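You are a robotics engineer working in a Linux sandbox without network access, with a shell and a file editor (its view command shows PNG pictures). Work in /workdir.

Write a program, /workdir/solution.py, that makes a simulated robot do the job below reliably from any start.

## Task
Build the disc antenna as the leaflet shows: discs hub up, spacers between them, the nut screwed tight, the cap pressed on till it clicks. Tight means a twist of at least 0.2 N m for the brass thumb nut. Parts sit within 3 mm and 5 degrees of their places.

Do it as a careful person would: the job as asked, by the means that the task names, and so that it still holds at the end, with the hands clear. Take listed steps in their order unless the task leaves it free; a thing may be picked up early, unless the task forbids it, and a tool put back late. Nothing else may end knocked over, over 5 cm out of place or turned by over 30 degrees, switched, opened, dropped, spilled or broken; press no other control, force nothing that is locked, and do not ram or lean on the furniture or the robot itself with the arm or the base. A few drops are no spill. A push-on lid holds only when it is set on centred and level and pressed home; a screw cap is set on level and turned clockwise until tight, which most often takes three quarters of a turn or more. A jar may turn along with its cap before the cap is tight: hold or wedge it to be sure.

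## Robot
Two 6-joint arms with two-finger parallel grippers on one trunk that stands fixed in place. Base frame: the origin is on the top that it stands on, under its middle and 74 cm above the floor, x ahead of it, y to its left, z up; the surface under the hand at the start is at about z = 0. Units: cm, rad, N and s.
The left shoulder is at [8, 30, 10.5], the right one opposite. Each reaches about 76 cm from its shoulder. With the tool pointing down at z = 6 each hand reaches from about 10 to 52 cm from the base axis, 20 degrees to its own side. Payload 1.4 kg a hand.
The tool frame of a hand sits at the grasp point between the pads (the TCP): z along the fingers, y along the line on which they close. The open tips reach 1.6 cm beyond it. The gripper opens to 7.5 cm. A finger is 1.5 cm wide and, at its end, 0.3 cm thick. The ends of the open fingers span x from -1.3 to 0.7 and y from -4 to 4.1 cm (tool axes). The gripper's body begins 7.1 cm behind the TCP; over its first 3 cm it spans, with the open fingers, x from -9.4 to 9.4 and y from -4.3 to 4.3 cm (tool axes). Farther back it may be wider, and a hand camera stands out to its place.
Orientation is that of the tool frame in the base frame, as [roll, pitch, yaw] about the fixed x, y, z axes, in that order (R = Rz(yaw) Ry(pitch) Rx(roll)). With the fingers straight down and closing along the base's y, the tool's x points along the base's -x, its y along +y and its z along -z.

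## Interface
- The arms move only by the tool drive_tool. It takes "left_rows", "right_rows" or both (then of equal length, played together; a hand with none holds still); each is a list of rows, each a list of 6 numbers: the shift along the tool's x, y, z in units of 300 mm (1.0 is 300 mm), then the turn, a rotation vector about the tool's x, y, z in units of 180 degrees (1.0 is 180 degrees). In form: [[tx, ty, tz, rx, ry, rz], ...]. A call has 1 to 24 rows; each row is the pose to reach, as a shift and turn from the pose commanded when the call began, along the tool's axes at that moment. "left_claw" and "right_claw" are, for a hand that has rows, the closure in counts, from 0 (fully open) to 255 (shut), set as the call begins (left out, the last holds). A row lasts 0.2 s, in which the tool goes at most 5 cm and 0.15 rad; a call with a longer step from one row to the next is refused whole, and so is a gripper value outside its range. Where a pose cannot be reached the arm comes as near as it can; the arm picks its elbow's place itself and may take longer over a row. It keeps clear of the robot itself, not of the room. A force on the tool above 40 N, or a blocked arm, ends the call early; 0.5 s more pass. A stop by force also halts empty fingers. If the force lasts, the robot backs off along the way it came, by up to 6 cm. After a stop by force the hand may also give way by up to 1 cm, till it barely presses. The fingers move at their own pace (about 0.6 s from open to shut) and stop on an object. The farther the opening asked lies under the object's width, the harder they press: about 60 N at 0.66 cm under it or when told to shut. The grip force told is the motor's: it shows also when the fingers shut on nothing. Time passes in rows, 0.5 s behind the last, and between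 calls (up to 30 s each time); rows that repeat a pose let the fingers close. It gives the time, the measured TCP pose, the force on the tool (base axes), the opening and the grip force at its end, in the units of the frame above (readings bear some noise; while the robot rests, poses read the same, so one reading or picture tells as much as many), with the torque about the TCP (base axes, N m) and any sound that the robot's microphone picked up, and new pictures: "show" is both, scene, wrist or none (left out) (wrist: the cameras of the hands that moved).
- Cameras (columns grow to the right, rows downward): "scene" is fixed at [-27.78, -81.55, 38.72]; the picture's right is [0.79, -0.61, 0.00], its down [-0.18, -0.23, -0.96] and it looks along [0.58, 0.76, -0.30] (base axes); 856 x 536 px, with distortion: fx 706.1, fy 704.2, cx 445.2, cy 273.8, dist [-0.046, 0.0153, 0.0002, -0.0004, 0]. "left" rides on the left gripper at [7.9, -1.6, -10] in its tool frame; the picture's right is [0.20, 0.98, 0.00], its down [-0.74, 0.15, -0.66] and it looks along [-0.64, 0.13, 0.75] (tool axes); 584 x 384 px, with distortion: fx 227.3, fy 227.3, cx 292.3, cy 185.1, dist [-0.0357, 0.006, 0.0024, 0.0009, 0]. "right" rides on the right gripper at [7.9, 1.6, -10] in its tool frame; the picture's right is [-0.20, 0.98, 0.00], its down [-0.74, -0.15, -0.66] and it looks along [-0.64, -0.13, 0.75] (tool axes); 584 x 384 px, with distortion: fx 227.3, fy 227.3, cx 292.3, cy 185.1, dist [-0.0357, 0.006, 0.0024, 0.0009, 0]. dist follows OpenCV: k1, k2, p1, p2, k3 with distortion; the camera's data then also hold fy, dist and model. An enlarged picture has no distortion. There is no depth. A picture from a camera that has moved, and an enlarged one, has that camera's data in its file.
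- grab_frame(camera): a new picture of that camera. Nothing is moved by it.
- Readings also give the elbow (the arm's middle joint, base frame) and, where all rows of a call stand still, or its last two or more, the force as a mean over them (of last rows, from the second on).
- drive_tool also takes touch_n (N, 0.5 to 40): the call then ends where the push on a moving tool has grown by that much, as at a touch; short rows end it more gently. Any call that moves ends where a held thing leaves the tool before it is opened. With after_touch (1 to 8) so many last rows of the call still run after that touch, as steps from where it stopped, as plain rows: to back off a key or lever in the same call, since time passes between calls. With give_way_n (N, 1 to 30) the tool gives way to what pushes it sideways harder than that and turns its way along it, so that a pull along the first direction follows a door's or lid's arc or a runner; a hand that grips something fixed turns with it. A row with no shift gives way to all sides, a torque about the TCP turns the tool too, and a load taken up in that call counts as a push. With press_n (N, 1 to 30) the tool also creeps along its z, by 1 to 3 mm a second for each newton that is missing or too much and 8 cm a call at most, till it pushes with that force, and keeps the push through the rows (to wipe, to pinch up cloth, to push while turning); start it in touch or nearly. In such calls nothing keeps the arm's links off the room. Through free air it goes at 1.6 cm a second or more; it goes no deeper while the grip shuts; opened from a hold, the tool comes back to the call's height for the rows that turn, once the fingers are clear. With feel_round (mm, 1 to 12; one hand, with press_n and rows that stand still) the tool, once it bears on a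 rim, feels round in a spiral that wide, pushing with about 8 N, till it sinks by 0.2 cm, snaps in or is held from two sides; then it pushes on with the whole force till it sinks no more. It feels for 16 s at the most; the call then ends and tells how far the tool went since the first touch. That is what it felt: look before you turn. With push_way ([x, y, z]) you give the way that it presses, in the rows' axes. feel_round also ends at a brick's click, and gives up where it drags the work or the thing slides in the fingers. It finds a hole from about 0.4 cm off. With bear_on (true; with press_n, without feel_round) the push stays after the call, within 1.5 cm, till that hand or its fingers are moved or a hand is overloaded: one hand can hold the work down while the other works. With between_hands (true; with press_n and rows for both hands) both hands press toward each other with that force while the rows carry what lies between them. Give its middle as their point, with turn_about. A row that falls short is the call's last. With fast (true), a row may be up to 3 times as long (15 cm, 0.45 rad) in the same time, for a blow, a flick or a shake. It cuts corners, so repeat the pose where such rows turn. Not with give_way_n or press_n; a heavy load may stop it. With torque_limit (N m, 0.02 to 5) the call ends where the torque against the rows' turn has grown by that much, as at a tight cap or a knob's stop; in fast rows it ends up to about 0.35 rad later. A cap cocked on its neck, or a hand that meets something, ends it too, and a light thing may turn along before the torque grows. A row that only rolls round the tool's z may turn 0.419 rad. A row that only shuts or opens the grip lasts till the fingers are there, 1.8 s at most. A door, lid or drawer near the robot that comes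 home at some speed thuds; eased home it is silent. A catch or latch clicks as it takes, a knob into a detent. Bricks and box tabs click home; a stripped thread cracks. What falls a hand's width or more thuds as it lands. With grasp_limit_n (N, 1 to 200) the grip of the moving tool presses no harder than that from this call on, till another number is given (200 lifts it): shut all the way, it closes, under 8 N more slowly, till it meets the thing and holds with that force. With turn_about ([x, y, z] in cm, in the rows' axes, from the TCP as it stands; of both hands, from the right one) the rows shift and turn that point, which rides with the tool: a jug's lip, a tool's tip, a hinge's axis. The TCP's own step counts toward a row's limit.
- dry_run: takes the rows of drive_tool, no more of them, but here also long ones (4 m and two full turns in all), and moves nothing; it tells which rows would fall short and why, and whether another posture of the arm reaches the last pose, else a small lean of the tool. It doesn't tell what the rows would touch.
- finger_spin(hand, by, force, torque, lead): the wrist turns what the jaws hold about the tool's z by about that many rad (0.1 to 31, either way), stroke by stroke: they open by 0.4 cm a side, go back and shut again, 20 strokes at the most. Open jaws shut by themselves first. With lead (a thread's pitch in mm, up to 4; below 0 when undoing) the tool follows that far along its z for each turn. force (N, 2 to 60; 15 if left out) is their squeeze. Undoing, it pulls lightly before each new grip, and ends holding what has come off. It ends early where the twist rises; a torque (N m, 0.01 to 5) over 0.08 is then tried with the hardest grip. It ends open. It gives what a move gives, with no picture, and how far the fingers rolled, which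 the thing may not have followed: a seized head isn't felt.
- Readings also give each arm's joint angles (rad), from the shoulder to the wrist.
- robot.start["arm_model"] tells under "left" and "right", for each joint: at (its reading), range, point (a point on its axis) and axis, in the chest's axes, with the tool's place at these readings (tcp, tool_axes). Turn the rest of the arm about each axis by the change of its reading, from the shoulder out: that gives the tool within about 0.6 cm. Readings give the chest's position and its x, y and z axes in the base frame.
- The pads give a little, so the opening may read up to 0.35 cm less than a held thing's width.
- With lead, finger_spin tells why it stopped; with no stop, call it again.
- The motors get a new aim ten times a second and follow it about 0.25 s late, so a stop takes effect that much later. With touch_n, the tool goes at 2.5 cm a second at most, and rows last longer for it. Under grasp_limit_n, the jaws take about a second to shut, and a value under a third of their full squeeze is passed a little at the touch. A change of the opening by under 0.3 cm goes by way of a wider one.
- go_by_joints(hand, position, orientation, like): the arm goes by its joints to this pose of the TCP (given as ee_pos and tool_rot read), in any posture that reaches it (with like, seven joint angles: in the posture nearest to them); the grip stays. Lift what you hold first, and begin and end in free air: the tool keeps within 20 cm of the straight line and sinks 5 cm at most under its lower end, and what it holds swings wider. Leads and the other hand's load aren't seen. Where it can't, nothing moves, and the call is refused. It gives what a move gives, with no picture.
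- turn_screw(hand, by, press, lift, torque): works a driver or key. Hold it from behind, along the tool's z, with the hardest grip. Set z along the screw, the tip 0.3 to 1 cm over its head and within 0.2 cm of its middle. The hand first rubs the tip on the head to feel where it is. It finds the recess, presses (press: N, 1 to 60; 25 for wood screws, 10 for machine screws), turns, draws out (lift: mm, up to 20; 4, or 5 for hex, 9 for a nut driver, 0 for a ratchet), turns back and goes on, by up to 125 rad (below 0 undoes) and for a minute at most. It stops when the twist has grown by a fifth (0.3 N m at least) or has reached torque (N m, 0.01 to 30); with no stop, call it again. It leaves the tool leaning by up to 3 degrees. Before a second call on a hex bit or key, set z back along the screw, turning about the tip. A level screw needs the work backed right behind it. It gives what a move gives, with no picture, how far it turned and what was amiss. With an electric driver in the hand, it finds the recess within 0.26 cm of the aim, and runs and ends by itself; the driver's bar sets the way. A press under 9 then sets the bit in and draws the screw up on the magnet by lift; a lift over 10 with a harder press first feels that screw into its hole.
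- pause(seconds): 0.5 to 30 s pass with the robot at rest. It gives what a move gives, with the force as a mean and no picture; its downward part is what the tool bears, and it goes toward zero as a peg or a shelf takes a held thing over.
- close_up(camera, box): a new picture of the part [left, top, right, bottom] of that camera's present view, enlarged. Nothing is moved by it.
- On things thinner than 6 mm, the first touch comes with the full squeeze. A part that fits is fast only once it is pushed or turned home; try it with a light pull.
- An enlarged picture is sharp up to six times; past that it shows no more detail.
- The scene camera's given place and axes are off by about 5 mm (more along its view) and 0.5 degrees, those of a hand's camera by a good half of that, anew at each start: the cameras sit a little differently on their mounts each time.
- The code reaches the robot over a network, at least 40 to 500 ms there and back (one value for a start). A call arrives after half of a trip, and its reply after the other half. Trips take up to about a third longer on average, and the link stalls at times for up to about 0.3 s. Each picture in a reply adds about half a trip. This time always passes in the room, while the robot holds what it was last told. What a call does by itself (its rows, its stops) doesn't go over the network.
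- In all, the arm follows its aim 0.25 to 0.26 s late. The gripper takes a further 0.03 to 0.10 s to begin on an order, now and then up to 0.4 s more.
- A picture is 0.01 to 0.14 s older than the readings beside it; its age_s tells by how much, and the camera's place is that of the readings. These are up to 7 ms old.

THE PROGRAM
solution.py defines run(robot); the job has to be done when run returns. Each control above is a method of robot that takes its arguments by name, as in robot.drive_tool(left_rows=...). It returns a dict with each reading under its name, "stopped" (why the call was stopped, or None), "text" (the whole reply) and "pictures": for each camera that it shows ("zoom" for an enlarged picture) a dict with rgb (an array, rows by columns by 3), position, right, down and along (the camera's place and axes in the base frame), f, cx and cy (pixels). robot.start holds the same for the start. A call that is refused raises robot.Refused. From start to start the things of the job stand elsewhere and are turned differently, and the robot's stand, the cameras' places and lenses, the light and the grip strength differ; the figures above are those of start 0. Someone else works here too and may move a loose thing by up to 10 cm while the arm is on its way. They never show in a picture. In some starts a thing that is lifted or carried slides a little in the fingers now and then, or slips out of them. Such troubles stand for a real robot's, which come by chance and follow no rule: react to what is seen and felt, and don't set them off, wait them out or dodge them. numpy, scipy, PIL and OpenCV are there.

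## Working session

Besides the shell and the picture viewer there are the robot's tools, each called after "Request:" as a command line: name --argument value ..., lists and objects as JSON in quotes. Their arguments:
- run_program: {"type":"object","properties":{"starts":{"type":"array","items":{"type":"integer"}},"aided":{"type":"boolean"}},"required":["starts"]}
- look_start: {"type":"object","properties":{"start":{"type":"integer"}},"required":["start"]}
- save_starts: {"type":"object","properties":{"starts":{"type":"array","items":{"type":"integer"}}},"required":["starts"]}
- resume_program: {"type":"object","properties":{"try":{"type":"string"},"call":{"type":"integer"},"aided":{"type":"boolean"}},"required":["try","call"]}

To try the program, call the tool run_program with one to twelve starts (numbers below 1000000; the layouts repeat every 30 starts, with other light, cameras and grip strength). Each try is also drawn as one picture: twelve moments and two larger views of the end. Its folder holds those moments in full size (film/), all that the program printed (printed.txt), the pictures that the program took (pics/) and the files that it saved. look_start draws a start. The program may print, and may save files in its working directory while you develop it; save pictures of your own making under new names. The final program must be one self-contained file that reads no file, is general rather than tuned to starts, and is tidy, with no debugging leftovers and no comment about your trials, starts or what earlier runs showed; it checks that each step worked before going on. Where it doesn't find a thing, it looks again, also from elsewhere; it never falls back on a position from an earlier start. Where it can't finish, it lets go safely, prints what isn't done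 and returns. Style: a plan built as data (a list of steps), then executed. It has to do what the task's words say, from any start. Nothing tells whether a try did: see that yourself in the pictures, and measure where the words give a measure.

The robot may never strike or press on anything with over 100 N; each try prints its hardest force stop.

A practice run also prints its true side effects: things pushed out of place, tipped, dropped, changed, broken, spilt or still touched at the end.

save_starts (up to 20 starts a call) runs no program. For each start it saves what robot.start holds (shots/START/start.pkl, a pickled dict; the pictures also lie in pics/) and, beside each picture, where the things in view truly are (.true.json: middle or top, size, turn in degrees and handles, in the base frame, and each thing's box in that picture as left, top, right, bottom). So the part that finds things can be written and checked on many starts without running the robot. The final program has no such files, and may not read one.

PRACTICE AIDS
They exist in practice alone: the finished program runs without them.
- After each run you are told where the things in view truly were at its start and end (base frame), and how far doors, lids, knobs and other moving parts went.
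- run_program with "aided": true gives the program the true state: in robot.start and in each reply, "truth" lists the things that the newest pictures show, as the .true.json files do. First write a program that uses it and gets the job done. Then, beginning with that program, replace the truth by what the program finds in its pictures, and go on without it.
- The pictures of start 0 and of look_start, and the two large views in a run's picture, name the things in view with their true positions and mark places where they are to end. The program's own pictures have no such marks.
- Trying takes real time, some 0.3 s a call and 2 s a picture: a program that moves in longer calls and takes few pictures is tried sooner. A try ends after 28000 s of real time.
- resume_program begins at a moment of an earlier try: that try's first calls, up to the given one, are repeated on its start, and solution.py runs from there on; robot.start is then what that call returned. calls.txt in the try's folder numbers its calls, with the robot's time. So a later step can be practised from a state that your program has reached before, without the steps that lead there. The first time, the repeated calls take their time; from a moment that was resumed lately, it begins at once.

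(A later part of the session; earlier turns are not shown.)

```bash
cd /workdir && cat src/b_shapes.py
```

```text
# ---------------------------------------------------------------- the rod and the fingers

GROOVES = -0.26 - 0.1 * np.arange(27)
THREAD_END = -2.985
SHAFT = Solid([(0.295, 0.295, -2.95, -0.35)], rims=False)
ROD_END = Solid([(0.295, 0.295, -2.95, -0.3), (0.24, 0.195, -0.3, 0.0)], [(0.195, 0.0)], rims=False)


def match_thread(view, fit, spread, step):
    """Shift a rod along itself and along the view until its grooves and their ends meet the picture's."""
    tip, axis = fit.base, fit.axis
    toward = unit(np.cross(np.cross(axis, view.eye - tip), axis))
    a = np.linspace(-0.7, 0.7, 21)[:, None]
    heights = np.arange(-3.6 - spread, 0.6 + spread, 0.004)
    pixels = view.project(tip + heights[:, None, None] * axis
                          + 0.28 * (toward * np.cos(a) + np.cross(axis, toward) * np.sin(a)))
    seen = view.clear(pixels, 1).all(1)
    light = np.log(sample(view.rgb, pixels).sum(-1) + 30).mean(1)
    dark = ndimage.gaussian_filter1d(light, 10) - light
    dip = dark - (np.roll(dark, 12) + np.roll(dark, -12)) / 2
    groove, end = (np.tanh(dip / 0.04) - 0.4) * seen, 2 * np.tanh(dark / 0.25) * seen
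    front = tip + 0.26 * toward + axis * SHAFT.middle
    distance = norm(front - view.eye)
    stretch = np.exp(np.arange(-spread, spread, step) / distance)[:, None, None]
    shift = np.arange(-spread, spread, step / 4)[:, None]

    def total(values, places):
        return np.interp(SHAFT.middle + shift + (places - SHAFT.middle) / stretch, heights, values).sum(2)

    score = total(groove, GROOVES) + total(end, np.array([THREAD_END]))
    peaks, _ = ndimage.label(score > score.max() - 1.5)
    i, j = ndimage.center_of_mass(score - score.max() + 1.5, peaks, peaks.flat[score.argmax()])
    moved = view.eye + (front + axis * (j * step / 4 - spread) - view.eye) * np.exp((i * step - spread) / distance)
    return Fit(tip + moved - front, axis, score.max())


def find_rod(view, tip, axis, spread):
    """The threaded end of the rod within spread cm of a guess, or None. The fit's base is the rod's tip.

    The grooves tell the range, given how the rod tips toward the camera; that is left as guessed.
    """
    def sides(place, shift_sd):
        return fit_solid(rippled, SHAFT, place, axis, shift_sd, 3 * DEG, 8, 0.02 * DEG)

    rippled = view.with_ripple(np.diff(view.project(tip - np.outer([1.45, 1.55], axis)), axis=0)[0])
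    places = likely_places(rippled, ROD_END, tip, axis, spread, 5)[0] + [tip]
    rough = best_fit(match_thread(view, sides(place, 0.2), spread + 0.3, 0.04) for place in places)
    side = nodding(view, rough.base, axis)[3:]
    outlines = [sides(rough.base + side * off, 0.08) for off in (0, -0.15, 0.15, -0.3, 0.3)]
    fit, outline = max(((match_thread(view, each, 0.5, 0.01), each) for each in outlines),
                       key=lambda pair: pair[0].score / 12 + pair[1].score)
    if fit.score < 4 or outline.score < 0.35:
        return None
    sight = view.eye - fit.base - fit.axis * ROD_END.middle
    range_sd, roll_sd = 0.04 * (18 / fit.score) ** 3, 0.2 * DEG / outline.score ** 2
    slips = np.array([np.r_[sight / np.tan(angle(sight, fit.axis)), side] * 5 * DEG,
                      np.r_[0, 0, 0, np.cross(side, fit.axis)] * roll_sd, np.r_[0, 0, 0, fit.axis],
                      np.r_[unit(sight) * range_sd, 0, 0, 0], np.r_[side * 0.02, 0, 0, 0],
                      np.r_[fit.axis * 0.08, 0, 0, 0]])
    fit.certainty = inverse(slips.T @ slips)
    return fit


class Fingertip:
    """The outline of a finger's end, from the middle of its pad, in tool axes."""

    radius, middle, height = 0.4, 0.8, 1.6
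    LINES = np.array([[[0.59, 0, 1.55], [-0.46, 0, 1.57]], [[-0.46, 0, 1.57], [-1.4, 0, 0.57]],
                      [[0.64, 0.262, 1.49], [0.68, 0.51, 0.0]], [[0.59, 0.01, 1.55], [0.59, 0.24, 1.56]]])
    SECTIONS = [(1.57, -0.46, 0.65, 0.29), (-0.6, -2.5, 0.8, 0.65), (-3.5, -5.5, 1.0, 1.8), (-6.5, -9.4, 1.2, 2.7)]

    def __init__(self, side):
        self.mirror = np.array([1.0, side, 1.0])

    def edges(self, base, axis, eye, step):
        points, ways = [], []
        for a, b in self.LINES * self.mirror:
            t = np.linspace(0.1, 0.9, 3 + int(norm(b - a) / step))[:, None]
            points.append(base + a + (b - a) * t)
            ways.append(unit(b - a) + 0 * t)
        return np.vstack(points), np.vstack(ways)

    def pad(self, width):
        return np.array([0.0, width / 2, 0.0]) * self.mirror

    def bodies(self, width):
        cuts = [[[x, y, z] for x in (back, front) for y in (0, thick)] for z, back, front, thick in self.SECTIONS]
        return [np.array(a + b) * self.mirror + self.pad(width) for a, b in zip(cuts, cuts[1:])]


FINGERS = (Fingertip(1), Fingertip(-1))
RAIL = np.array([[x, y, z] for x in (-9.4, 1.2) for y in (-4.8, 4.8) for z in (-5.6, -11.0)])
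PAD_CORNER = np.array([0.59, 0.0, 1.55])
FINGER_BALLS = [(0.0, 0.15, 1.1, 0.5), (-0.6, 0.3, -0.4, 1.1), (-0.5, 0.7, -2.5, 1.4), (-3.0, 0.7, -2.7, 1.4),
                (-0.5, 1.2, -5.3, 1.8), (-4.2, 1.2, -5.5, 1.8), (-7.8, 1.2, -6.0, 1.8)]
BODY_BALLS = ([(x, y, -8.6, 2.2) for x in (-0.8, -4.3, -7.8) for y in (-3, 0, 3)]
              + [(-4.3, 0, z, 3.3) for z in (-12, -15, -18)])
CAMERA_BALLS = [(8.7, -10.9, 1.7), (6.0, -11.5, 1.0), (3.0, -12.0, 1.2)]


# ---------------------------------------------------------------- the parts

class Kind:
    """A kind of part: its shape and colour, the diameter that is gripped, and how low the fingers reach on it."""

    def __init__(self, name, solid, colour, width, grip_level, axis_sd):
        self.name, self.solid, self.colour = name, solid, colour
        self.width, self.grip_level, self.axis_sd = width, grip_level, axis_sd * DEG


def disc(name, radius, colour):
    solid = Solid([(radius, radius, 0, 0.15), (0.79, 0.79, 0.15, 1.19)], [(0.33, 1.19), (0.385, 1.19)])
    return Kind(name, solid, colour, 1.58, 0.3, 0.2)


LARGE_DISC = disc("large silver disc", 4.8, "pale")
COPPER_DISC = disc("copper disc", 3.4, "copper")
GOLD_DISC = disc("gold disc", 2.7, "gold")
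SMALL_DISC = disc("small silver disc", 2.1, "pale")
WHITE_SPACER = Kind("white spacer", Solid([(0.75, 0.75, 0, 1.09)], [(0.36, 1.09)]), "pale", 1.5, 0.2, 1.5)
BLACK_SPACER = Kind("black spacer", Solid([(0.745, 0.745, 0, 2.0)], [(0.39, 2.0)]), "black", 1.5, 0.8, 1.0)
NUT = Kind("brass thumb nut", Solid([(0.8, 0.8, 0, 0.45), (1.297, 1.297, 0.45, 1.4)], [(0.33, 1.4)]),
           "gold", 2.6, 0.35, 1.0)
CAP = Kind("red cap", Solid([(0.7, 0.7, 0, 1.3), (0.7, 0.52, 1.3, 1.575)], [(0.7, 0.03), (0.7, 1.025), (0.52, 1.575)],
                            rims=False), "red", 1.4, 0.45, 4.0)
KINDS = (LARGE_DISC, COPPER_DISC, GOLD_DISC, SMALL_DISC, WHITE_SPACER, BLACK_SPACER, NUT, CAP)
PEG = Solid([(0.25, 0.25, 0, 0.55), (0.25, 0.16, 0.55, 0.7)], [(0.25, 0), (0.16, 0.7)], rims=False)
SMALL_PLATE = Solid(SMALL_DISC.solid.cones[:1])

TRAY_FLOOR, TRAY_RIM, FOOT_SIDE, FOOT_TOP, COLLAR_TOP, ROD_TOP = 0.4, 1.1, 11.0, 1.5, 2.6, 20.7
BENCH_HALF = 55.0


class Loose:
    """A part on the bench: where it is, the level of the floor under it, and the things round it.

    These are posts whose places are measured from the part. A flat part is known to stand upright on that floor.
    """

    def __init__(self, kind, base, floor, around=()):
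        self.kind, self.base, self.axis, self.flat = kind, base, UP, True
        self.floor, self.around = floor, list(around)

    def middle(self):
        return self.base + self.axis * self.kind.solid.middle

    def is_lying(self):
        return self.axis[2] < 0.5

    def posts(self):
        return np.reshape(self.around, (-1, 4)) + np.r_[self.middle()[:2], 0, 0]


def find_askew(view, part, spread):
    """The best fit of a part that may have come to lie tilted or on its side."""
    solid, fits = part.kind.solid, []
    ways = [(12, 6), (25, 8)] + [(90, 16)] * (solid.radius < 2)
    axes = [spin(heading(2 * np.pi * i / count) * tilt * DEG) @ UP for tilt, count in [(0, 1)] + ways
            for i in range(count)]
    for axis in axes:
        fit = find_solid(view, solid, part.middle() - axis * solid.middle, axis, spread, 10 * DEG, 1)
        fit = fit_solid(view, solid, fit.base, fit.axis, 1.0, 10 * DEG, 6)
        if -0.7 < np.vstack(solid.bodies(fit.base, fit.axis))[:, 2].min() - part.floor < 1.6:
            fits.append(fit)
    return best_fit(fits + [Fit(part.base, UP)])


def pegs_beside(view, solid, base):
    """The tray's pegs next to an upright part, as posts measured from that part."""
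    view.block(solid.bodies(base, UP), 6)
    places, reach = likely_places(view, PEG, base, UP, solid.radius + 2.2, 6)
    middle = UP * PEG.middle
    fits = [fit_solid(view, PEG, view.on_level(view.project(place + middle), (base + middle)[2]) - middle, UP,
                      0.15, 0.01, reach) for place in places]
    return [(*(fit.base - base)[:2], PEG.radius, TRAY_FLOOR + PEG.height) for fit in fits
            if fit.score > 0.42 and 0.27 < norm(fit.base - base) - solid.radius < 2.5]


def hand_grey(view):
    """The colour in which the grey rail of the hand shows in a whole picture."""
    return view.rgb[335:375, 230:350].reshape(-1, 3).mean(0) + 3


def colour_masks(rgb, grey, seen):
    """Sort pixels by colour."""
    rgb = rgb + 3
    red = np.log(rgb[..., 0] / rgb[..., 1] * grey[1] / grey[0])
    blue = np.log(rgb[..., 2] / rgb[..., 1] * grey[1] / grey[2])
    bench = red < -0.13
    light = rgb[..., 1] / np.median(rgb[..., 1][seen & bench] if (seen & bench).any() else rgb[..., 1])
    warm = ~bench & (red - blue > 0.36)
    plain = ~bench & ~warm
    masks = {"pale": plain & (light > 0.85), "black": (plain & (light < 0.95)) | (~warm & (light < 0.45)),
             "red": warm & (red > 0.3) & (blue > -0.45 * red), "gold": warm & (blue < -1.8 * red),
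             "copper": warm & (blue <= -0.45 * red) & (blue >= -1.8 * red),
             "tray": bench & (blue < 0.02), "table": bench & (blue >= 0.02)}
    return {name: mask & seen for name, mask in masks.items()}


class Map:
    """A whole picture laid out on a level plane, sorted by colour."""

    CORNER, SIZE, CELL = np.array([-2.0, -66.0]), (64, 132), 0.125

    def __init__(self, view, level):
        self.view, self.level = view, level
        grid = self.place(np.stack(np.indices([int(n / self.CELL) for n in self.SIZE]), -1))
        pixels = view.project(grid)
        way = grid - view.eye
        self.seen = view.clear(pixels, 2) & (way @ view.axes[:, 2] > 0.5 * norm(way, axis=-1)) & (
            norm(way, axis=-1) < 2.6 * view.eye[2] + 5)
        self.masks = colour_masks(sample(view.rgb, pixels), hand_grey(view), self.seen)

    def place(self, cells):
        return np.concatenate([self.CORNER + cells * self.CELL, 0 * cells[..., :1] + self.level], -1)

    def share(self, mask, point, *radii):
        """How much of some circles round a point lies in a mask."""
        rings = np.array([[point + heading(a) * r for a in np.arange(24) * np.pi / 12] for r in radii])
        return sample(np.float32(mask), ((rings[..., :2] - self.CORNER) / self.CELL)[..., ::-1]).mean()

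    def blots(self, mask):
        """The middles and radii of the round patches of a mask."""
        mask = ndimage.binary_closing(mask, iterations=1)
        holes, count = ndimage.label(~mask)
        mask |= (np.bincount(holes.ravel(), minlength=count + 1) * self.CELL ** 2 < 3.0)[holes]
        depth = cv2.GaussianBlur(cv2.distanceTransform(np.uint8(mask), cv2.DIST_L2, 5), (0, 0), 1.0) * self.CELL
        cells = np.argwhere((depth == ndimage.maximum_filter(depth, 9)) & (depth > 0.4) & (depth < 7))
        blots = []
        for cell in sorted(cells, key=lambda c: -depth[tuple(c)]):
            if all(norm(self.place(cell) - point) > radius + 0.5 for point, radius in blots):
                blots.append((self.place(cell), depth[tuple(cell)] + 0.06))
        return blots

    def sightings(self):
        """What may be parts: (how doubtful, kind, where its underside would be), the surest first."""
        found = []
        patches = [(colour, self.masks[colour]) for colour in sorted({kind.colour for kind in KINDS})]
        patches += [("pale", self.masks["pale"] | self.masks["table"]),
                    ("any", self.seen & ~self.masks["tray"] & ~self.masks["table"])]
        for colour, mask in patches:
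            for point, radius in self.blots(mask):
                same, tray, table = (self.share(m, point, 1.3 * radius + 0.6, 1.3 * radius + 1.3) for m in (
                    mask, self.masks["tray"], self.masks["table"]))
                floor = TRAY_FLOOR if tray > table else 0.0
                pixel = self.view.project(point)
                base = at_level(self.view.on_level(pixel, floor + (0.15 if radius > 1.7 else 0.8)), floor)
                for kind in KINDS:
                    misfit = abs(radius - kind.solid.radius) / (0.22 + 0.15 * kind.solid.radius)
                    doubt = misfit + 4 * same + 3 * (1 - tray - table) + 0.6 * table + 0.5 * (colour == "any")
                    if (kind.colour == colour or colour == "any" and kind.solid.radius > 1) and misfit < 1.5:
                        found.append((doubt, kind, base))
        sightings = []
        for doubt, kind, base in sorted(found, key=lambda f: f[0]):
            if doubt < 2.5 and not any(norm(base - place) < 1.4 if other is kind else
                                       norm(base - place) < other.solid.radius - 1.5 * kind.solid.radius
                                       for _, other, place in sightings):
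                sightings.append((doubt, kind, base))
        return sightings

    def surroundings(self, sightings, kind, base):
        """The other parts and the rim of a tray round a part, as posts measured from it."""
        tray, table = (ndimage.binary_opening(self.masks[name], iterations=3) for name in ("tray", "table"))
        rim = self.place(np.argwhere(tray & ndimage.binary_dilation(table, iterations=2))[::3]) - base
        return [(x, y, 0.2, TRAY_RIM) for x, y, _ in rim if kind.solid.radius - 0.3 < np.hypot(x, y) < 4] + [
            (*(place - base)[:2], max(cone[:2]), place[2] + cone[3])
            for doubt, other, place in sightings for cone in other.solid.cones
            if doubt < 1.4 and norm(place - base) > kind.solid.radius + 0.6]

    def foot(self):
        """How well the best dark square on the bench fits the antenna's foot, and its middle."""
        shrink = 4
        size = (self.seen.shape[1] // shrink, self.seen.shape[0] // shrink)
        dark, bench = (cv2.resize(np.float32(mask), size, interpolation=cv2.INTER_AREA) for mask in (
            self.masks["black"], self.masks["table"] | self.masks["tray"]))
        offsets = (np.stack(np.indices((41, 41)), -1) - 20) * shrink * self.CELL
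        best = (0.0, None)
        for yaw in np.arange(0, 90, 7.5) * DEG:
            out = np.abs(offsets @ spin(UP * yaw)[:2, :2]).max(-1) - FOOT_SIDE / 2
            rim, around = np.float32((out < 0) & (out > -1.5)), np.float32((out > 0.5) & (out < 2.0))
            score = (cv2.filter2D(dark - bench, -1, rim / rim.sum(), borderType=cv2.BORDER_CONSTANT)
                     + cv2.filter2D(bench - dark, -1, around / around.sum(), borderType=cv2.BORDER_CONSTANT)) / 2
            _, top, _, (column, row) = cv2.minMaxLoc(score)
            if top > best[0]:
                best = (top, self.place((np.array([row, column]) + 0.5) * shrink - 0.5))
        return best
```

```bash
cd /workdir && cat dev/e42.py dev/mapdbg.py dev/hook.py; ls runs | tail -12; ls runs/037_start68 | head -40
```

```text
def truth_of(robot, arm, kind):
    r = robot.grab_frame(camera='scene')
    word = kind.name.split()[0] + ' ' if kind is not CAP else 'cap'
    return [(t['centre'], t.get('tilt')) for t in r.get('truth', []) if word in t['name'] and kind.name.split()[-1] in t['name']]
def main(robot):
    global run
    J = Job(robot); troubles = (Trouble, robot.Refused); rng = np.random.default_rng(int(abs(robot.start['left_ee_pos'][0]) * 1000))
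    for step in PLAN[:4]: carry_out(J, step, troubles)
    def drop(J, arm, kind):
        arm = J.fetch(arm, kind); J.holder = arm
    def fetch_only(J, arm, kind):
        arm = J.fetch(arm, kind); note('OK HELD', kind.name, arm.held.base, arm.held.axis); J.put_back(arm); J.park(arm)
    for side, kind, lean in (('right', CAP, 75), ('right', WHITE_SPACER, 75), ('left', GOLD_DISC, 0), ('right', BLACK_SPACER, 75), ('right', NUT, 60), ('left', LARGE_DISC, 0)):
        J.upset.discard(kind)
        for i in range(1):
            PLAN.append(('drop ' + kind.name, drop, side, kind)); PLAN.append(('again ' + kind.name, fetch_only, side, kind))
            if not carry_out(J, PLAN[-2], troubles): continue
            arm = J.holder; p = arm.taken_from[:3, 3]
            if lean: pose = pose_of(arm.root + unit(p - arm.root) * max(norm(p - arm.root), 24) * [1, 1, 0] + UP * 6, leaning(arm.bearing(p) + rng.choice([-1, 1]) * rng.uniform(0.7, 1.5), -28 * DEG))
            else: pose = shifted(arm.taken_from, UP * 4 + heading(arm.bearing(p) + rng.uniform(-1.7, 1.7)) * 4.5)
            try: J.go(arm, shifted(pose, UP * 4), pose)
            except Trouble as t: print(t)
            J.release(arm); J.withdraw(arm); J.park(arm)
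            note('TRUTH', kind.name, truth_of(robot, arm, kind)); J.upset.add(kind)
            keep = J.find_part
            if kind in (WHITE_SPACER, BLACK_SPACER):
                others = [np.array(c) for c, t in truth_of(robot, arm, kind) if not t and norm((np.array(c) - pose[:3, 3])[:2]) > 2.5]
                def near(a, k, keep=keep, at=pose[:3, 3], others=others):
                    old = Map.sightings
                    Map.sightings = lambda m: [s for s in old(m) if s[1] is not k or norm((s[2] - at)[:2]) < 5.5 and s[2] is not None and all(norm((s[2] - o)[:2]) > 1.6 for o in others)]
                    try: return keep(a, k)
                    finally: Map.sightings = old
                J.__dict__['find_part'] = near
            globals()['checkpoint'] = lambda *a: None
            ok = carry_out(J, PLAN[-1], troubles); J.__dict__.pop('find_part', None)
            print(kind.name, ok); note('TRUTH', kind.name, truth_of(robot, arm, kind))
ATTEMPTS = 2
from det import *
ims=[]
for f in sys.argv[1:]:
    v=view(pic(f)); cam=pose_of(v.eye,v.axes)
    sgn=1 if 'left' in f else -1
    ax=np.array([[.2*sgn,.98,0],[-.74,.15*sgn,-.66],[-.64,.13*sgn,.75]]).T
    T=cam@inverse(pose_of([7.9,-1.6*sgn,-10],spin(rotvec(ax))))
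    v.block([carry(T,b) for b in [RAIL]+FINGERS[0].bodies(.2)+FINGERS[1].bodies(.2)],6)
    m=Map(v,1.0);S=m.sightings(); print(f,hand_grey(v),[(round(float(d),1),k.name,b[:2].round(1).tolist()) for d,k,b in S])
    ims+=[v.picture['rgb'][...,::-1],paint(m,S)]
mont(ims,'/tmp/a.png',4,480,340)

# ======== development only ========
import pickle, time, os
np.set_printoptions(precision=2, suppress=True, linewidth=220)
LOG = []; NOTES = open('notes.txt', 'w'); SPY = None
def note(*a):
    print('#%d' % SPY.n, *[('%.2f' % x if isinstance(x, (float, np.floating)) else x) for x in a], file=NOTES, flush=True)
_print = print
def print(*a, **k):
    if 'file' not in k: _print('#%d' % SPY.n, *a, file=NOTES, flush=True); _print('#%d' % SPY.n, *[str(x)[:150] for x in a])
    else: _print(*a, **k)
class Spy:
    def __init__(s, robot): s.robot = robot; s.start = robot.start; s.Refused = robot.Refused; s.n = 0
    def __getattr__(s, name):
        f = getattr(s.robot, name)
        def call(**kw):
            r = f(**kw); s.n += 1
            for p in (r.get('pictures') or {}).values(): p['call'] = s.n
            LOG.append(dict(n=s.n, name=name, kw=kw, r={k: v for k, v in r.items() if k != 'pictures'}))
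            extra = [l for l in r['text'].split('\n') if name in ('drive_tool', 'pause') and not l.startswith(('t:', 'left_', 'right_', 'chest', 'left joints', 'right joints', 'stops so far'))]
            extra = [l.split(';')[0][:150].replace('hand out of reach, approached as far as the arm can', 'OOR') for l in extra]
            if extra: note('!!', extra)
            return r
        return call
def save(): pickle.dump(LOG, open('log.pkl', 'wb'))
def overlay(name, v, items):
    im = v.picture['rgb'][..., ::-1].copy()
    for solid, fit in items:
        P = solid.edges(fit.base, fit.axis, v.eye, 8 / v.scale(fit.base))[0]
        px = v.project(P); ok = v.clear(px)
        for (x, y), o in zip(px, ok):
            if abs(x) < 1e4 and abs(y) < 1e4: cv2.circle(im, (int(x * 16), int(y * 16)), 12, (255, 0, 255) if o else (0, 255, 255), -1, cv2.LINE_AA, 4)
    pic = dict(v.picture); pic['rgb'] = cv2.imencode('.png', pic['rgb'])[1]
    pickle.dump(dict(picture=pic, eye=v.eye, axes=v.axes, blocked=np.packbits(v.blocked > 0), tool=v.tool, fits=[(f.base, f.axis, f.score) for _, f in items]), open('o%04d_%s.pkl' % (v.picture.get('call', 0), name), 'wb'))
    cv2.imwrite('o%04d_%s.jpg' % (v.picture.get('call', 0), name), im)
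def freeze(v):
    if isinstance(v, Fit): return ('Fit', v.__dict__)
    if isinstance(v, Kind): return ('Kind', KINDS.index(v))
    if isinstance(v, Arm): return ('Arm', v.side)
    if isinstance(v, (list, tuple, set)): return (type(v).__name__, [freeze(x) for x in v])
    return ('', v)
def thaw(t, J):
    k, v = t
    return Fit(**v) if k == 'Fit' else KINDS[v] if k == 'Kind' else J.arms[v] if k == 'Arm' else [thaw(x, J) for x in v] if k == 'list' else tuple(thaw(x, J) for x in v) if k == 'tuple' else {thaw(x, J) for x in v} if k == 'set' else v
def checkpoint(J, index):
    for a in J.arms.values(): a.lens = {k: (v if k != 'rgb' else np.zeros_like(v)) for k, v in a.lens.items()}
    st = dict(n=SPY.n, index=index, start={k: v for k, v in SPY.start.items() if k != 'pictures'}, job={k: freeze(v) for k, v in J.__dict__.items() if k != 'arms'},
              arms={s: {k: freeze(v) for k, v in a.__dict__.items() if k not in ('robot', 'chain')} for s, a in J.arms.items()})
    import gzip; pickle.dump(st, gzip.open('cp%04d.gz' % SPY.n, 'wb'))
def restore(robot, path):
    import gzip; st = pickle.load(gzip.open(path, 'rb')); robot.start = dict(st['start'], pictures={s: st['arms'][s]['lens'][1] for s in st['arms']}); robot.n = st['n']
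    J = Job(robot); J.__dict__.update({k: thaw(v, J) for k, v in st['job'].items()})
    for s, a in J.arms.items(): a.__dict__.update({k: thaw(v, J) for k, v in st['arms'][s].items()})
    return J, st['index']
_run, _carry_out, _regroup = run, carry_out, Job.regroup
def carry_out(job, step, troubles):
    job.index = [p[0] for p in PLAN].index(step[0])
    note('=====', step[0], 'real %.0f' % (time.time() - T0), 'cpu %.0f' % time.process_time()); checkpoint(job, job.index)
    return _carry_out(job, step, troubles)
def regroup(self): checkpoint(self, self.index); _regroup(self)
Job.regroup = regroup
RESUME = None
def run(robot):
    global SPY, T0, Job
    SPY = Spy(robot); T0 = time.time()
    try:
        if 'main' in globals(): return main(SPY)
        if RESUME:
            J, index = restore(SPY, RESUME); keep = J.brought_by
            if J.attempt or keep or any(a.load for a in J.arms.values()):
                J.attempt += 1
            for step in PLAN[index:]:
                if not carry_out(J, step, (Trouble, robot.Refused)): print('FAILED', step[0]); return
            print('built')
        else: _run(SPY)
    finally: save()
033_start74
033_start75
033_start76
033_start88
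033_start89
034_start68
035_start68
036_start66
036_start68
037_start61
037_start66
037_start68
calls.txt
cp0000.gz
cp0008.gz
cp0016.gz
cp0031.gz
cp0043.gz
film
film.png
log.pkl
notes.txt
o0005_inspect.jpg
o0005_inspect.pkl
o0006_inspect.jpg
o0006_inspect.pkl
o0007_inspect.jpg
o0007_inspect.pkl
o0013_inspect.jpg
o0013_inspect.pkl
o0014_inspect.jpg
o0014_inspect.pkl
o0015_inspect.jpg
o0015_inspect.pkl
o0022_rod.jpg
o0022_rod.pkl
o0023_rod.jpg
o0023_rod.pkl
o0025_rod.jpg
o0025_rod.pkl
o0027_rod.jpg
o0027_rod.pkl
o0029_rod.jpg
o0029_rod.pkl
o0034_rod.jpg
o0034_rod.pkl
o0035_rod.jpg
o0035_rod.pkl
o0037_rod.jpg
o0037_rod.pkl
o0039_rod.jpg
o0039_rod.pkl
```

```bash
cd /workdir && ls runs/037_start68/pics | sed -n 1,400p | awk -F_ '$1>=240 && $1<=290' | tr '\n' ' '; grep -n -E '^#(23[0-9]|24[0-9]|25[0-9]|26[0-9]|27[0-9]|28[0-9]) ' runs/037_start68/notes.txt | cut -c1-220
```

```text
241_zoom.json 241_zoom.png 249_zoom.json 249_zoom.png 259_scene.json 259_scene.png 261_right.json 261_right.png 262_zoom.json 262_zoom.png 264_zoom.json 264_zoom.png 267_zoom.json 267_zoom.png 275_zoom.json 275_zoom.png 282_scene.json 282_scene.png 283_scene.json 283_scene.png 285_right.json 285_right.png 287_right.json 287_right.png 289_right.json 289_right.png 158:#230 inspect black spacer score 0.85 [-0.05  0.    0.03] [-0.21  0.97] True
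159:#230       learn [-0.03  0.21 -0.97] chi 0.8
160:#233 down [ 0.03  0.01 -0.05 -0.06 -0.31  0.01]
161:#234 gripped 1.31 49.50
162:#237 held score 0.92 [ 0.95 -0.02  2.15] [ 0.05 -0.01 -0.09] [-0.21  0.45  0.13] 1.31
163:#244 TRUTH black spacer [([18.2, -24.9, 1.4], 0), ([24.4, -12.9, 1.4], 0), ([26.9, -12.6, 1.1], 90)]
164:#245 ===== again black spacer real 440 cpu 37
165:#283 again black spacer: no black spacer is in sight and in reach
```

```bash
cd /workdir && cat dev/det.py; cat src/c_arm.py
```

```text
from dims import *
COL=dict(pale=(255,255,255),black=(90,0,90),red=(0,0,255),gold=(0,220,255),copper=(0,120,255),tray=(0,110,0),table=(150,80,0))
def paint(m,S,T=()):
    im=np.zeros(m.seen.shape+(3,),np.uint8);im[m.seen]=80
    for k in ['tray','table','black','pale','red','gold','copper']: im[m.masks[k]]=COL[k]
    c=lambda p:tuple(np.int32((np.array(p[:2])-m.CORNER)/m.CELL)[::-1].tolist())
    for d,k,b in S:
        cv2.circle(im,c(b),int(k.solid.radius*8)+3,(255,255,0) if d<1.5 else (128,128,0),1);cv2.putText(im,'%s%.1f'%(k.name[:2],d),c(b+[0,1.5,0]),0,.45,(255,255,0))
    for t in T: cv2.drawMarker(im,c(t['centre']),(255,0,255),0,6)
    ys,xs=np.where(m.seen);return im[ys.min():ys.max(),xs.min():xs.max()]
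def blockhand(v,d,h):
    T=pose_of(d[h+'_ee_pos'],Rotation.from_euler('xyz',d[h+'_tool_rot']).as_matrix());w=d[h+'_width']
    v.block([carry(T,b) for b in [RAIL]+FINGERS[0].bodies(w)+FINGERS[1].bodies(w)],6)
if __name__=='__main__':
  ims=[]
  for s in [9,16,2]:
    L,E=load(f'runs/009_start{s}')
    for h in ['left','right']:
      for e in [e for e in E if e.get('grab')==h][1:5:3]:
        v=view(pic(e['file']));blockhand(v,e['state'],h)
        m=Map(v,1.0);S=m.sightings();print(s,h,m.foot(),L[0]['truth'][0]['centre'])
        ims.append(paint(m,S,L[0]['truth']))
  mont(ims,'/tmp/a.png',3,640,400)


# ---------------------------------------------------------------- the arms

class Trouble(Exception):
    """A step did not work out; the message says what was seen or felt."""


class Chain:
    """The kinematics of an arm's six joints. The elbow is kept from being stretched."""

    LEAST_BEND = 0.42

    def __init__(self, model, chest):
        self.used = [i for i, axis in enumerate(model["axis"]) if norm(axis) > 0.5]
        self.at, self.limits = np.array(model["at"])[self.used], np.array(model["range"])[self.used]
        self.limits[2, 0] = self.LEAST_BEND
        self.points = np.array(model["point"])[self.used] + chest
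        self.axes = unit(np.array(model["axis"])[self.used])
        self.tool = pose_of(np.array(model["tcp"]) + chest, spin(rotvec(np.array(model["tool_axes"]).T)))

    def place(self, joints):
        """The axes of the joints, a point on each, and the tool's pose."""
        link, axes, points = np.eye(4), [], []
        for axis, point, turn in zip(self.axes, self.points, joints - self.at):
            axes.append(link[:3, :3] @ axis)
            points.append(carry(link, point))
            link = link @ turn_about(point, spin(axis * turn))
        return np.array(axes), np.array(points), link @ self.tool

    def solve(self, pose, joints, spare=0.0):
        """The joint angles that come nearest to a pose, and whether they reach it."""
        weight, low, high = np.array([1, 1, 1, 20, 20, 20.0]), self.limits[:, 0] + spare, self.limits[:, 1] - spare
        for _ in range(40):
            axes, points, tool = self.place(joints)
            miss = gap_between(tool, pose) * weight
            slopes = np.hstack([np.cross(axes, tool[:3, 3] - points), axes]) * weight
            slopes[np.where(slopes @ miss < 0, joints <= low, joints >= high)] = 0
            step = np.linalg.solve(slopes @ slopes.T + (0.1 + miss @ miss) * np.eye(6), slopes @ miss)
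            before, joints = joints, np.clip(joints + step, low, high)
            if norm(joints - before) < 1e-4:
                break
        return joints, norm(miss) < 0.05


class Arm:
    """An arm with its camera. Poses are those on the table, as far as the arm has learnt its own errors.

    One filter holds these errors, each in units of its likely size, and last the place of the rod.
    """

    PLAY = np.array([0.08, 0.15, 0.2, 0.62, 0.45, 0.5]) * DEG

    def __init__(self, robot, side):
        self.robot, self.side, self.sign = robot, side, 1 if side == "left" else -1
        self.chain = Chain(robot.start["arm_model"][side], np.array(robot.start["chest position"]))
        self.root = self.chain.points[0] * [1, 1, 0]
        self.read(robot.start)
        self.order, self.aim, self.push, self.droop = self.reading, self.joints, np.zeros(6), np.zeros(6)
        count = len(self.error_modes(self.joints)[0]) + 2
        self.errors, self.doubt = np.zeros(count), np.eye(count)
        self.lens = robot.start["pictures"][side]
        self.mount = inverse(self.reading) @ self.camera_pose(self.lens)
        self.mount_shift = np.zeros(3)
        self.load = self.held = self.taken_from = None
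        self.overreach = 0.03

    def read(self, reply):
        self.reply = reply
        self.reading = pose_of(reply[self.side + "_ee_pos"],
                               Rotation.from_euler("xyz", reply[self.side + "_tool_rot"]).as_matrix())
        self.joints = self.chain.solve(self.reading, np.array(reply[self.side + "_joint angles"])[self.chain.used])[0]
        self.width = reply[self.side + "_width"]

    # -------- learning its errors

    def error_modes(self, joints):
        """What each error does: a turn, a point on that turn's axis, and a shift.

        The arm stands askew, its joints are offset and sag, the hand sits askew, and up at the rod all is a bit other.
        """
        axes, points, tool = self.chain.place(joints)
        tcp, nothing = tool[:3, 3], np.zeros(3)
        sags = (np.cross(tcp - points, -UP) * axes).sum(1) / 30 * [0, 0.5, 0.5, 0.5, 0, 0]
        raised = np.clip((tcp[2] - 9) / 5, 0, 1) * np.clip((tool[2, 2] + 0.98) / 0.06, 0, 1)
        turns = [(axis * size, self.root) for axis, size in zip(np.eye(3), (0.3, 0.5))]
        for axis, point, offset, sag in zip(axes, points, (0.4, 0.6, 0.8, 1.3, 1.6, 2.5), sags):
            turns += [(axis * offset, point), (axis * sag, point)]
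        turns += [(axis * 0.3, tcp) for axis in (*tool[:3, :3].T, axes[3] * raised, np.cross(axes[3], UP) * raised)]
        shifts = [UP * 0.3, UP * 0.12 * raised, *tool[:3, :3].T * 0.15]
        return np.array([(turn * DEG, point, nothing) for turn, point in turns]
                        + [(nothing, nothing, shift) for shift in shifts]).swapaxes(0, 1)

    def correction(self, joints):
        """What takes a pose as it is read to the pose on the table."""
        turns, points, shifts = self.error_modes(joints)
        total = pose_of(self.errors[:-2] @ shifts, np.eye(3))
        for turn, point in zip(turns * self.errors[:-2, None], points):
            if turn.any():
                total = total @ turn_about(point, spin(turn))
        return total

    @property
    def pose(self):
        return self.correction(self.joints) @ self.reading

    @property
    def rod(self):
        """Where this arm takes the rod's tip to be."""
        return np.r_[self.errors[-2:], ROD_TOP]

    def expect_rod(self, place):
        """Forget where the rod was; it is about here."""
        self.errors[-2:] = place[:2]
        self.doubt[-2:, :] = self.doubt[:, -2:] = 0
        self.doubt[-2:, -2:] = np.eye(2) * 3.0 ** 2

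    def distrust(self):
        """Be ready to learn the errors anew."""
        self.doubt = (self.doubt + np.eye(len(self.errors))) / 2

    def allow_creep(self, distance):
        self.doubt[-2:, -2:] += np.eye(2) * distance ** 2

    def learn(self, fit, solid, level, axis_sd=0.0, on_rod=False, level_sd=0.0):
        """Learn from a thing that stands upright at a known level. Gives its fit anew, or None if it doesn't."""
        middle = fit.base + fit.axis * solid.middle
        turns, points, shifts = self.error_modes(self.joints)
        rows = slice(0 if on_rod else 2, 5)
        slopes = np.vstack([np.c_[np.cross(turns, middle - points) + shifts, turns[:, :2]], -np.eye(5)[:2]]).T[rows]
        miss = np.r_[np.r_[self.rod[:2], level + solid.middle] - middle, np.cross(fit.axis, UP)[:2]][rows]
        blur = inverse(fit.certainty + np.diag([1, 1, 1, 1, 1, 1.0])) + np.diag([0, 0, level_sd, axis_sd, axis_sd, 0]) ** 2
        play = np.diag(np.repeat([0.05, 0.15 * DEG] if on_rod else [0.12, 0.35 * DEG], 3) ** 2)
        pull = np.linalg.solve(slopes @ self.doubt @ slopes.T + (blur + play)[rows, rows],
                               np.c_[miss, slopes @ self.doubt])
        note('      learn', miss * np.array([1, 1, 1, 57.3, 57.3])[rows], 'chi %.1f' % (miss @ pull[:, 0]))  # DEBUG
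        if miss @ pull[:, 0] > 35:
            return None
        before = self.correction(self.joints)
        self.errors = self.errors + self.doubt @ slopes.T @ pull[:, 0]
        self.doubt = self.doubt - self.doubt @ slopes.T @ pull[:, 1:]
        motion = blur[:, rows] @ pull[:, 0]
        axis = spin(motion[3:]) @ fit.axis
        return Fit(middle + motion[:3] - axis * solid.middle, axis, fit.score).carried(
            self.correction(self.joints) @ inverse(before))

    # -------- moving

    def joints_for(self, pose, near=None, spare=0.0):
        """The joint readings at a pose, and whether the arm reaches it with so much to spare."""
        if near is None:
            away = pose[:3, 3] - 15 * pose[:3, 2] - self.root
            near = np.array([np.arctan2(away[1], away[0]), 0.3, 1.4, 0.9, 1.57, 0.0])
        for _ in range(2):
            near, reached = self.chain.solve(inverse(self.correction(near)) @ pose, near, spare)
        return near, reached

    def send(self, orders, opening=None, **limits):
        """Command these poses in turn. Tells whether nothing stopped the arm."""
        if opening is not None:
            limits[self.side + "_claw"] = int(np.clip(round((7.5 - opening) * 34), 0, 255))
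        for first in range(0, len(orders), 24):
            steps = [inverse(self.order) @ pose for pose in orders[first:first + 24]]
            rows = [np.r_[step[:3, 3] / 30, rotvec(step[:3, :3]) / np.pi].tolist() for step in steps]
            self.read(self.robot.drive_tool(**{self.side + "_rows": rows}, **limits))
            if self.reply["stopped"] or "out of reach" in self.reply["text"]:
                self.order, self.aim, self.push = self.reading, self.joints, np.zeros(6)
                return False
            self.order = orders[first:first + 24][-1]
        return True

    def drive(self, path, free, **limits):
        """Go through joint angles, aiming beyond each joint's play. In free air, learn how the joints droop."""
        self.aim = self.joints if free else self.aim
        orders = [self.order]
        for joints in path:
            self.push = np.clip(self.push + (joints - self.aim) / (0.1 * DEG), -1, 1)
            self.aim = joints
            orders += line(orders[-1], self.chain.place(joints + self.PLAY * self.push + self.droop)[2], 4.8, 0.145)
        arrived = self.send(orders[1:] + orders[-1:], **limits)
        if arrived and free:
            self.droop = self.droop + np.clip(0.4 * (self.aim - self.joints), -0.5 * DEG, 0.5 * DEG)
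        return arrived

    def move(self, *poses, step=2.0, free=True, **limits):
        """Go in straight lines."""
        path = [self.joints if free else self.aim]
        for pose in poses:
            start = self.correction(path[-1]) @ self.chain.place(path[-1])[2]
            for waypoint in line(start, pose, step, 0.11):
                path.append(self.joints_for(waypoint, path[-1])[0])
        return self.drive(path[1:], free, **limits)

    def route(self, *poses):
        """Joint angles for a long way, on which the joints turn evenly."""
        path = [self.joints]
        for pose in poses:
            start, goal = path[-1], self.joints_for(pose)[0]
            tools = [self.chain.place(joints)[2] for joints in np.linspace(start, goal, 7)]
            count = 1.2 * sum(norm(gap_between(a, b).reshape(2, 3), axis=1) for a, b in zip(tools, tools[1:]))
            path += list(np.linspace(start, goal, int((count / [4.0, 0.12]).max()) + 2)[1:])
        return path[1:] + path[-1:]

    def grip(self, opening):
        return self.send([self.order] * 4, opening)

    def require(self, arrived):
        if not arrived:
            raise Trouble(f"the {self.side} arm did not get there: {self.reply['stopped'] or 'out of reach'}")

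    def bearing(self, point):
        return np.arctan2(*(point - self.root)[1::-1])

    def azimuth(self, near=0.0):
        """The azimuth toward which the fingers lean, within half a turn of a given one."""
        return near + np.arctan2(*(self.pose[:3, 2] @ spin(UP * near))[1::-1])

    def twist(self, point):
        """The torque on the hand about the upright through a point."""
        lever = (self.pose[:3, 3] - point) / 100
        return self.reply[self.side + "_wrist_torque"][2] + np.cross(lever, self.reply[self.side + "_force"])[2]

    def balls(self, joints, width):
        """Balls that cover the hand with what it holds, and balls that cover the forearm."""
        hand = [(x, side * (y + width / 2), z, radius) for x, y, z, radius in FINGER_BALLS for side in (1, -1)]
        hand += BODY_BALLS + [(x, -0.2 * self.sign * x, z, radius) for x, z, radius in CAMERA_BALLS]
        if self.load:
            ring = np.array([heading(a) for a in np.arange(8) * np.pi / 4]) @ upright_frame(self.held.axis).T
            hand += [(*point, 0.6) for point in self.held.base + ring * (self.load.solid.radius - 0.4)]
        _, points, tool = self.chain.place(joints)
        hand = np.vstack([np.c_[carry(tool, np.array(hand)[:, :3]), np.array(hand)[:, 3]], (*points[4], 5.0)])
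        forearm = np.c_[np.linspace(points[2], points[3], 7), np.full(7, 4.0)]
        correction = self.correction(joints)
        return [np.c_[carry(correction, balls[:, :3]), balls[:, 3]] for balls in (hand, forearm)]

    # -------- looking

    @staticmethod
    def camera_pose(picture):
        axes = np.array([picture["right"], picture["down"], picture["along"]], float).T
        return pose_of(picture["position"], spin(rotvec(axes)))

    def view(self, picture, tool):
        camera = shifted(tool @ self.mount, -tool[:3, :3] @ self.mount_shift)
        view = View(picture, camera[:3, 3], camera[:3, :3])
        view.tool = tool
        return view

    def placed(self, picture, fingers=True):
        view = self.view(picture, self.correction(self.joints) @ self.camera_pose(picture) @ inverse(self.mount))
        if fingers:
            view.block([carry(view.tool, body) for body in [RAIL] + FINGERS[0].bodies(self.width)
                        + FINGERS[1].bodies(self.width)])
        return view

    def look(self):
        return self.placed(self.robot.grab_frame(camera=self.side)["pictures"][self.side])

    def look_at(self, points, margin, fingers=True):
        """An enlarged picture of these points and so many cm around them."""
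        wide = self.view(self.lens, self.pose)
        pixels = wide.project(points)
        border = margin * wide.scale(np.mean(points, 0))
        low, high = pixels.min(0) - border, pixels.max(0) + border
        size = wide.size * np.clip(((high - low) / wide.size).max(), 1 / 6, 1)
        corner = np.clip((low + high - size) / 2, 0, wide.size - size)
        box = [int(round(v)) for v in (*corner, *(corner + size))]
        return self.placed(self.robot.close_up(camera=self.side, box=box)["pictures"]["zoom"], fingers)

    def find_own_fingers(self):
        """Measure where the camera sits against the open fingers. Tells whether both were seen well."""
        certainty, pull = np.eye(3) / 0.3 ** 2, np.zeros(3)
        for finger in FINGERS:
            pad = finger.pad(self.width)
            picture = self.look_at(carry(self.pose, [pad + [0, 0, 0.9]]), 0, fingers=False).picture
            fit = find_solid(self.view(picture, np.eye(4)), finger, pad, UP, 1.1, 1e-3)
            if fit.score < 0.7:
                return False
            certainty += fit.certainty[:3, :3]
            pull += fit.certainty[:3, :3] @ (fit.base - pad)
        self.mount_shift = self.mount_shift + np.linalg.solve(certainty, pull)
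        return True
```

```bash
cd /workdir && sed -n 235,292p runs/037_start68/calls.txt | cut -c1-100; ls runs/037_start68/pics | tail -30 | tr '\n' ' '; cd dev && python mapdbg.py $(ls ../runs/037_start68/pics/2[3-9]?_right.png) 2>&1 | cut -c1-400
```

```text
235 402.1 s drive_tool
236 403.6 s drive_tool
237 404.0 s close_up
238 409.9 s drive_tool
239 411.0 s drive_tool
240 412.8 s drive_tool
241 414.3 s drive_tool
242 420.1 s drive_tool
243 421.1 s drive_tool
244 421.5 s grab_frame
245 422.1 s grab_frame
246 424.8 s drive_tool
247 425.2 s grab_frame
248 427.9 s drive_tool
249 428.3 s grab_frame
250 431.9 s drive_tool
251 432.3 s grab_frame
252 436.0 s drive_tool
253 436.4 s grab_frame
254 439.1 s drive_tool
255 439.4 s grab_frame
256 443.2 s drive_tool
257 443.6 s grab_frame
258 448.6 s drive_tool
259 449.0 s grab_frame
260 453.0 s drive_tool
261 453.3 s grab_frame
262 457.1 s drive_tool
263 457.5 s grab_frame
264 460.1 s drive_tool
265 462.6 s drive_tool
266 462.9 s grab_frame
267 465.5 s drive_tool
268 465.9 s grab_frame
269 469.4 s drive_tool
270 469.8 s grab_frame
271 473.7 s drive_tool
272 474.1 s grab_frame
273 476.6 s drive_tool
274 476.9 s grab_frame
275 480.7 s drive_tool
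276 481.0 s grab_frame
277 486.1 s drive_tool
278 486.5 s grab_frame
279 490.5 s drive_tool
280 490.9 s grab_frame
281 494.7 s drive_tool
282 495.1 s grab_frame
283 497.6 s drive_tool
284 499.2 s drive_tool
285 500.6 s drive_tool
286 503.1 s drive_tool
287 503.5 s grab_frame
288 506.3 s drive_tool
289 506.7 s grab_frame
290 510.5 s drive_tool
291 510.8 s grab_frame
292 514.5 s drive_tool
396_zoom.json 396_zoom.png 403_zoom.json 403_zoom.png 413_scene.json 413_scene.png 415_left.json 415_left.png 416_zoom.json 416_zoom.png 418_zoom.json 418_zoom.png 421_zoom.json 421_zoom.png 428_zoom.json 428_zoom.png 433_scene.json 433_scene.png 435_left.json 435_left.png 436_zoom.json 436_zoom.png 438_zoom.json 438_zoom.png 441_zoom.json 441_zoom.png 448_zoom.json 448_zoom.png 458_scene.json 458_scene.png ../runs/037_start68/pics/261_right.png [55.673 53.45  50.256] [(0.1, 'small silver disc', [33.0, -12.1]), (0.3, 'black spacer', [25.4, -18.6]), (0.4, 'red cap', [30.0, -25.0]), (0.4, 'black spacer', [25.0, -10.9]), (0.6, 'brass thumb nut', [33.7, -19.4]), (0.6, 'white spacer', [31.2, -17.5]), (1.3, 'brass thumb nut', [30.1, -24.9]), (1.5, 'gold disc', [33.0, -12.1]), (1.9, 'brass thumb nut', [25.4
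../runs/037_start68/pics/285_right.png [55.08  52.95  49.681] [(0.0, 'small silver disc', [33.1, -12.1]), (0.2, 'red cap', [30.1, -24.9]), (0.6, 'white spacer', [31.2, -17.5]), (0.6, 'brass thumb nut', [33.6, -19.6]), (1.4, 'white spacer', [18.8, -24.2]), (1.4, 'brass thumb nut', [30.1, -24.9]), (1.4, 'gold disc', [33.1, -12.1]), (1.5, 'black spacer', [18.8, -24.2]), (1.7, 'black spacer', [25.0, -
../runs/037_start68/pics/287_right.png [55.113 52.922 49.608] [(1.1, 'brass thumb nut', [33.1, -20.1]), (2.2, 'white spacer', [33.6, -13.4])]
../runs/037_start68/pics/289_right.png [54.812 52.436 49.114] [(0.1, 'black spacer', [18.3, -23.8]), (0.1, 'red cap', [29.9, -24.7]), (0.3, 'white spacer', [17.5, -11.7]), (0.8, 'white spacer', [31.0, -17.0]), (0.9, 'small silver disc', [32.7, -11.8]), (1.1, 'black spacer', [24.3, -11.5]), (1.1, 'black spacer', [26.8, -11.1]), (1.4, 'brass thumb nut', [29.9, -24.7]), (1.6, 'brass thumb nut', [17.5
../runs/037_start68/pics/291_right.png [55.176 52.99  49.778] [(0.1, 'small silver disc', [33.1, -12.3]), (0.2, 'red cap', [30.2, -25.0]), (0.5, 'brass thumb nut', [33.7, -19.7]), (0.6, 'white spacer', [31.4, -17.6]), (1.3, 'brass thumb nut', [30.2, -25.0]), (1.5, 'gold disc', [33.1, -12.3]), (1.6, 'black spacer', [25.2, -11.1]), (1.7, 'black spacer', [27.1, -11.4]), (2.1, 'small silver disc', [33
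../runs/037_start68/pics/293_right.png [56.888 54.693 51.263] [(1.1, 'brass thumb nut', [33.1, -20.1]), (2.0, 'white spacer', [33.7, -13.1])]
../runs/037_start68/pics/295_right.png [56.463 54.05  50.554] [(0.2, 'black spacer', [18.3, -23.9]), (0.2, 'white spacer', [17.5, -11.8]), (0.3, 'red cap', [29.8, -24.8]), (0.7, 'white spacer', [31.0, -17.2]), (0.9, 'small silver disc', [32.7, -11.8]), (1.2, 'black spacer', [26.8, -11.1]), (1.3, 'black spacer', [24.5, -11.1]), (1.4, 'brass thumb nut', [30.2, -24.6]), (1.7, 'brass thumb nut', [17.5
../runs/037_start68/pics/298_right.png [53.241 50.986 47.601] [(1.9, 'red cap', [30.5, -25.6]), (2.2, 'black spacer', [27.1, -40.1]), (2.2, 'black spacer', [30.6, -39.8]), (2.3, 'black spacer', [33.9, -39.7]), (2.3, 'red cap', [15.9, -44.5]), (2.3, 'red cap', [17.9, -40.3]), (2.4, 'red cap', [16.4, -40.3])]
```

```bash
cd /workdir && grep -n -E 'TRUTH|again|drop' runs/037_start61/notes.txt | cut -c1-220; ls runs/037_start61/pics | grep right.png | tr '\n' ' '
```

```text
36:#43 ===== drop red cap real 58 cpu 7
48:#65 TRUTH red cap [([39.5, -34.9, 1.1], 90)]
49:#65 ===== again red cap real 101 cpu 9
86:#142 TRUTH red cap [([39.0, -35.4, 1.2], 0)]
87:#142 ===== drop white spacer real 261 cpu 23
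101:#163 TRUTH white spacer [([28.0, -20.5, 1.0], 180), ([22.8, -29.5, 1.0], 0)]
102:#164 ===== again white spacer real 305 cpu 25
116:#180 again white spacer: the white spacer is not seen upright in the fingers
134:#219 again white spacer: the right arm did not get there: out of reach
136:#220 TRUTH white spacer [([28.0, -20.4, 1.0], 180), ([22.8, -29.5, 1.0], 0)]
137:#220 ===== drop gold disc real 426 cpu 37
150:#240 TRUTH gold disc [([25.2, 37.4, 1.5], 11)]
151:#240 ===== again gold disc real 452 cpu 39
165:#264 TRUTH gold disc [([25.3, 37.5, 1.5], 11)]
166:#264 ===== drop black spacer real 490 cpu 42
180:#285 TRUTH black spacer [([33.1, -33.2, 1.1], 90), ([21.9, -27.1, 1.1], 90), ([29.4, -29.5, 1.4], 0)]
181:#286 ===== again black spacer real 535 cpu 44
182:#324 again black spacer: no black spacer is in sight and in reach
183:#364 again black spacer: no black spacer is in sight and in reach
185:#365 TRUTH black spacer [([33.1, -33.2, 1.1], 90), ([21.9, -27.1, 1.1], 90), ([29.4, -29.5, 1.4], 0)]
186:#365 ===== drop brass thumb nut real 684 cpu 57
198:#387 TRUTH brass thumb nut [([36.1, -32.6, 1.1], 0)]
199:#387 ===== again brass thumb nut real 732 cpu 59
211:#413 TRUTH brass thumb nut [([36.0, -32.6, 1.1], 0)]
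212:#413 ===== drop large silver disc real 780 cpu 63
224:#435 TRUTH large silver disc [([37.7, 28.5, 1.1], 1)]
225:#435 ===== again large silver disc real 816 cpu 65
237:#461 TRUTH large silver disc [([37.8, 28.5, 1.1], 1)]
000_right.png 014_right.png 058_right.png 061_right.png 086_right.png 088_right.png 116_right.png 119_right.png 147_right.png 149_right.png 176_right.png 200_right.png 232_right.png 235_right.png 237_right.png 240_right.png 243_right.png 245_right.png 247_right.png 250_right.png 307_right.png 330_right.png 332_right.png 334_right.png 336_right.png 338_right.png 340_right.png 342_right.png 345_right.png 347_right.png 372_right.png 374_right.png 377_right.png 379_right.png 381_right.png 383_right.png 385_right.png 387_right.png 389_right.png 413_right.png 415_right.png 436_right.png 438_right.png 
```

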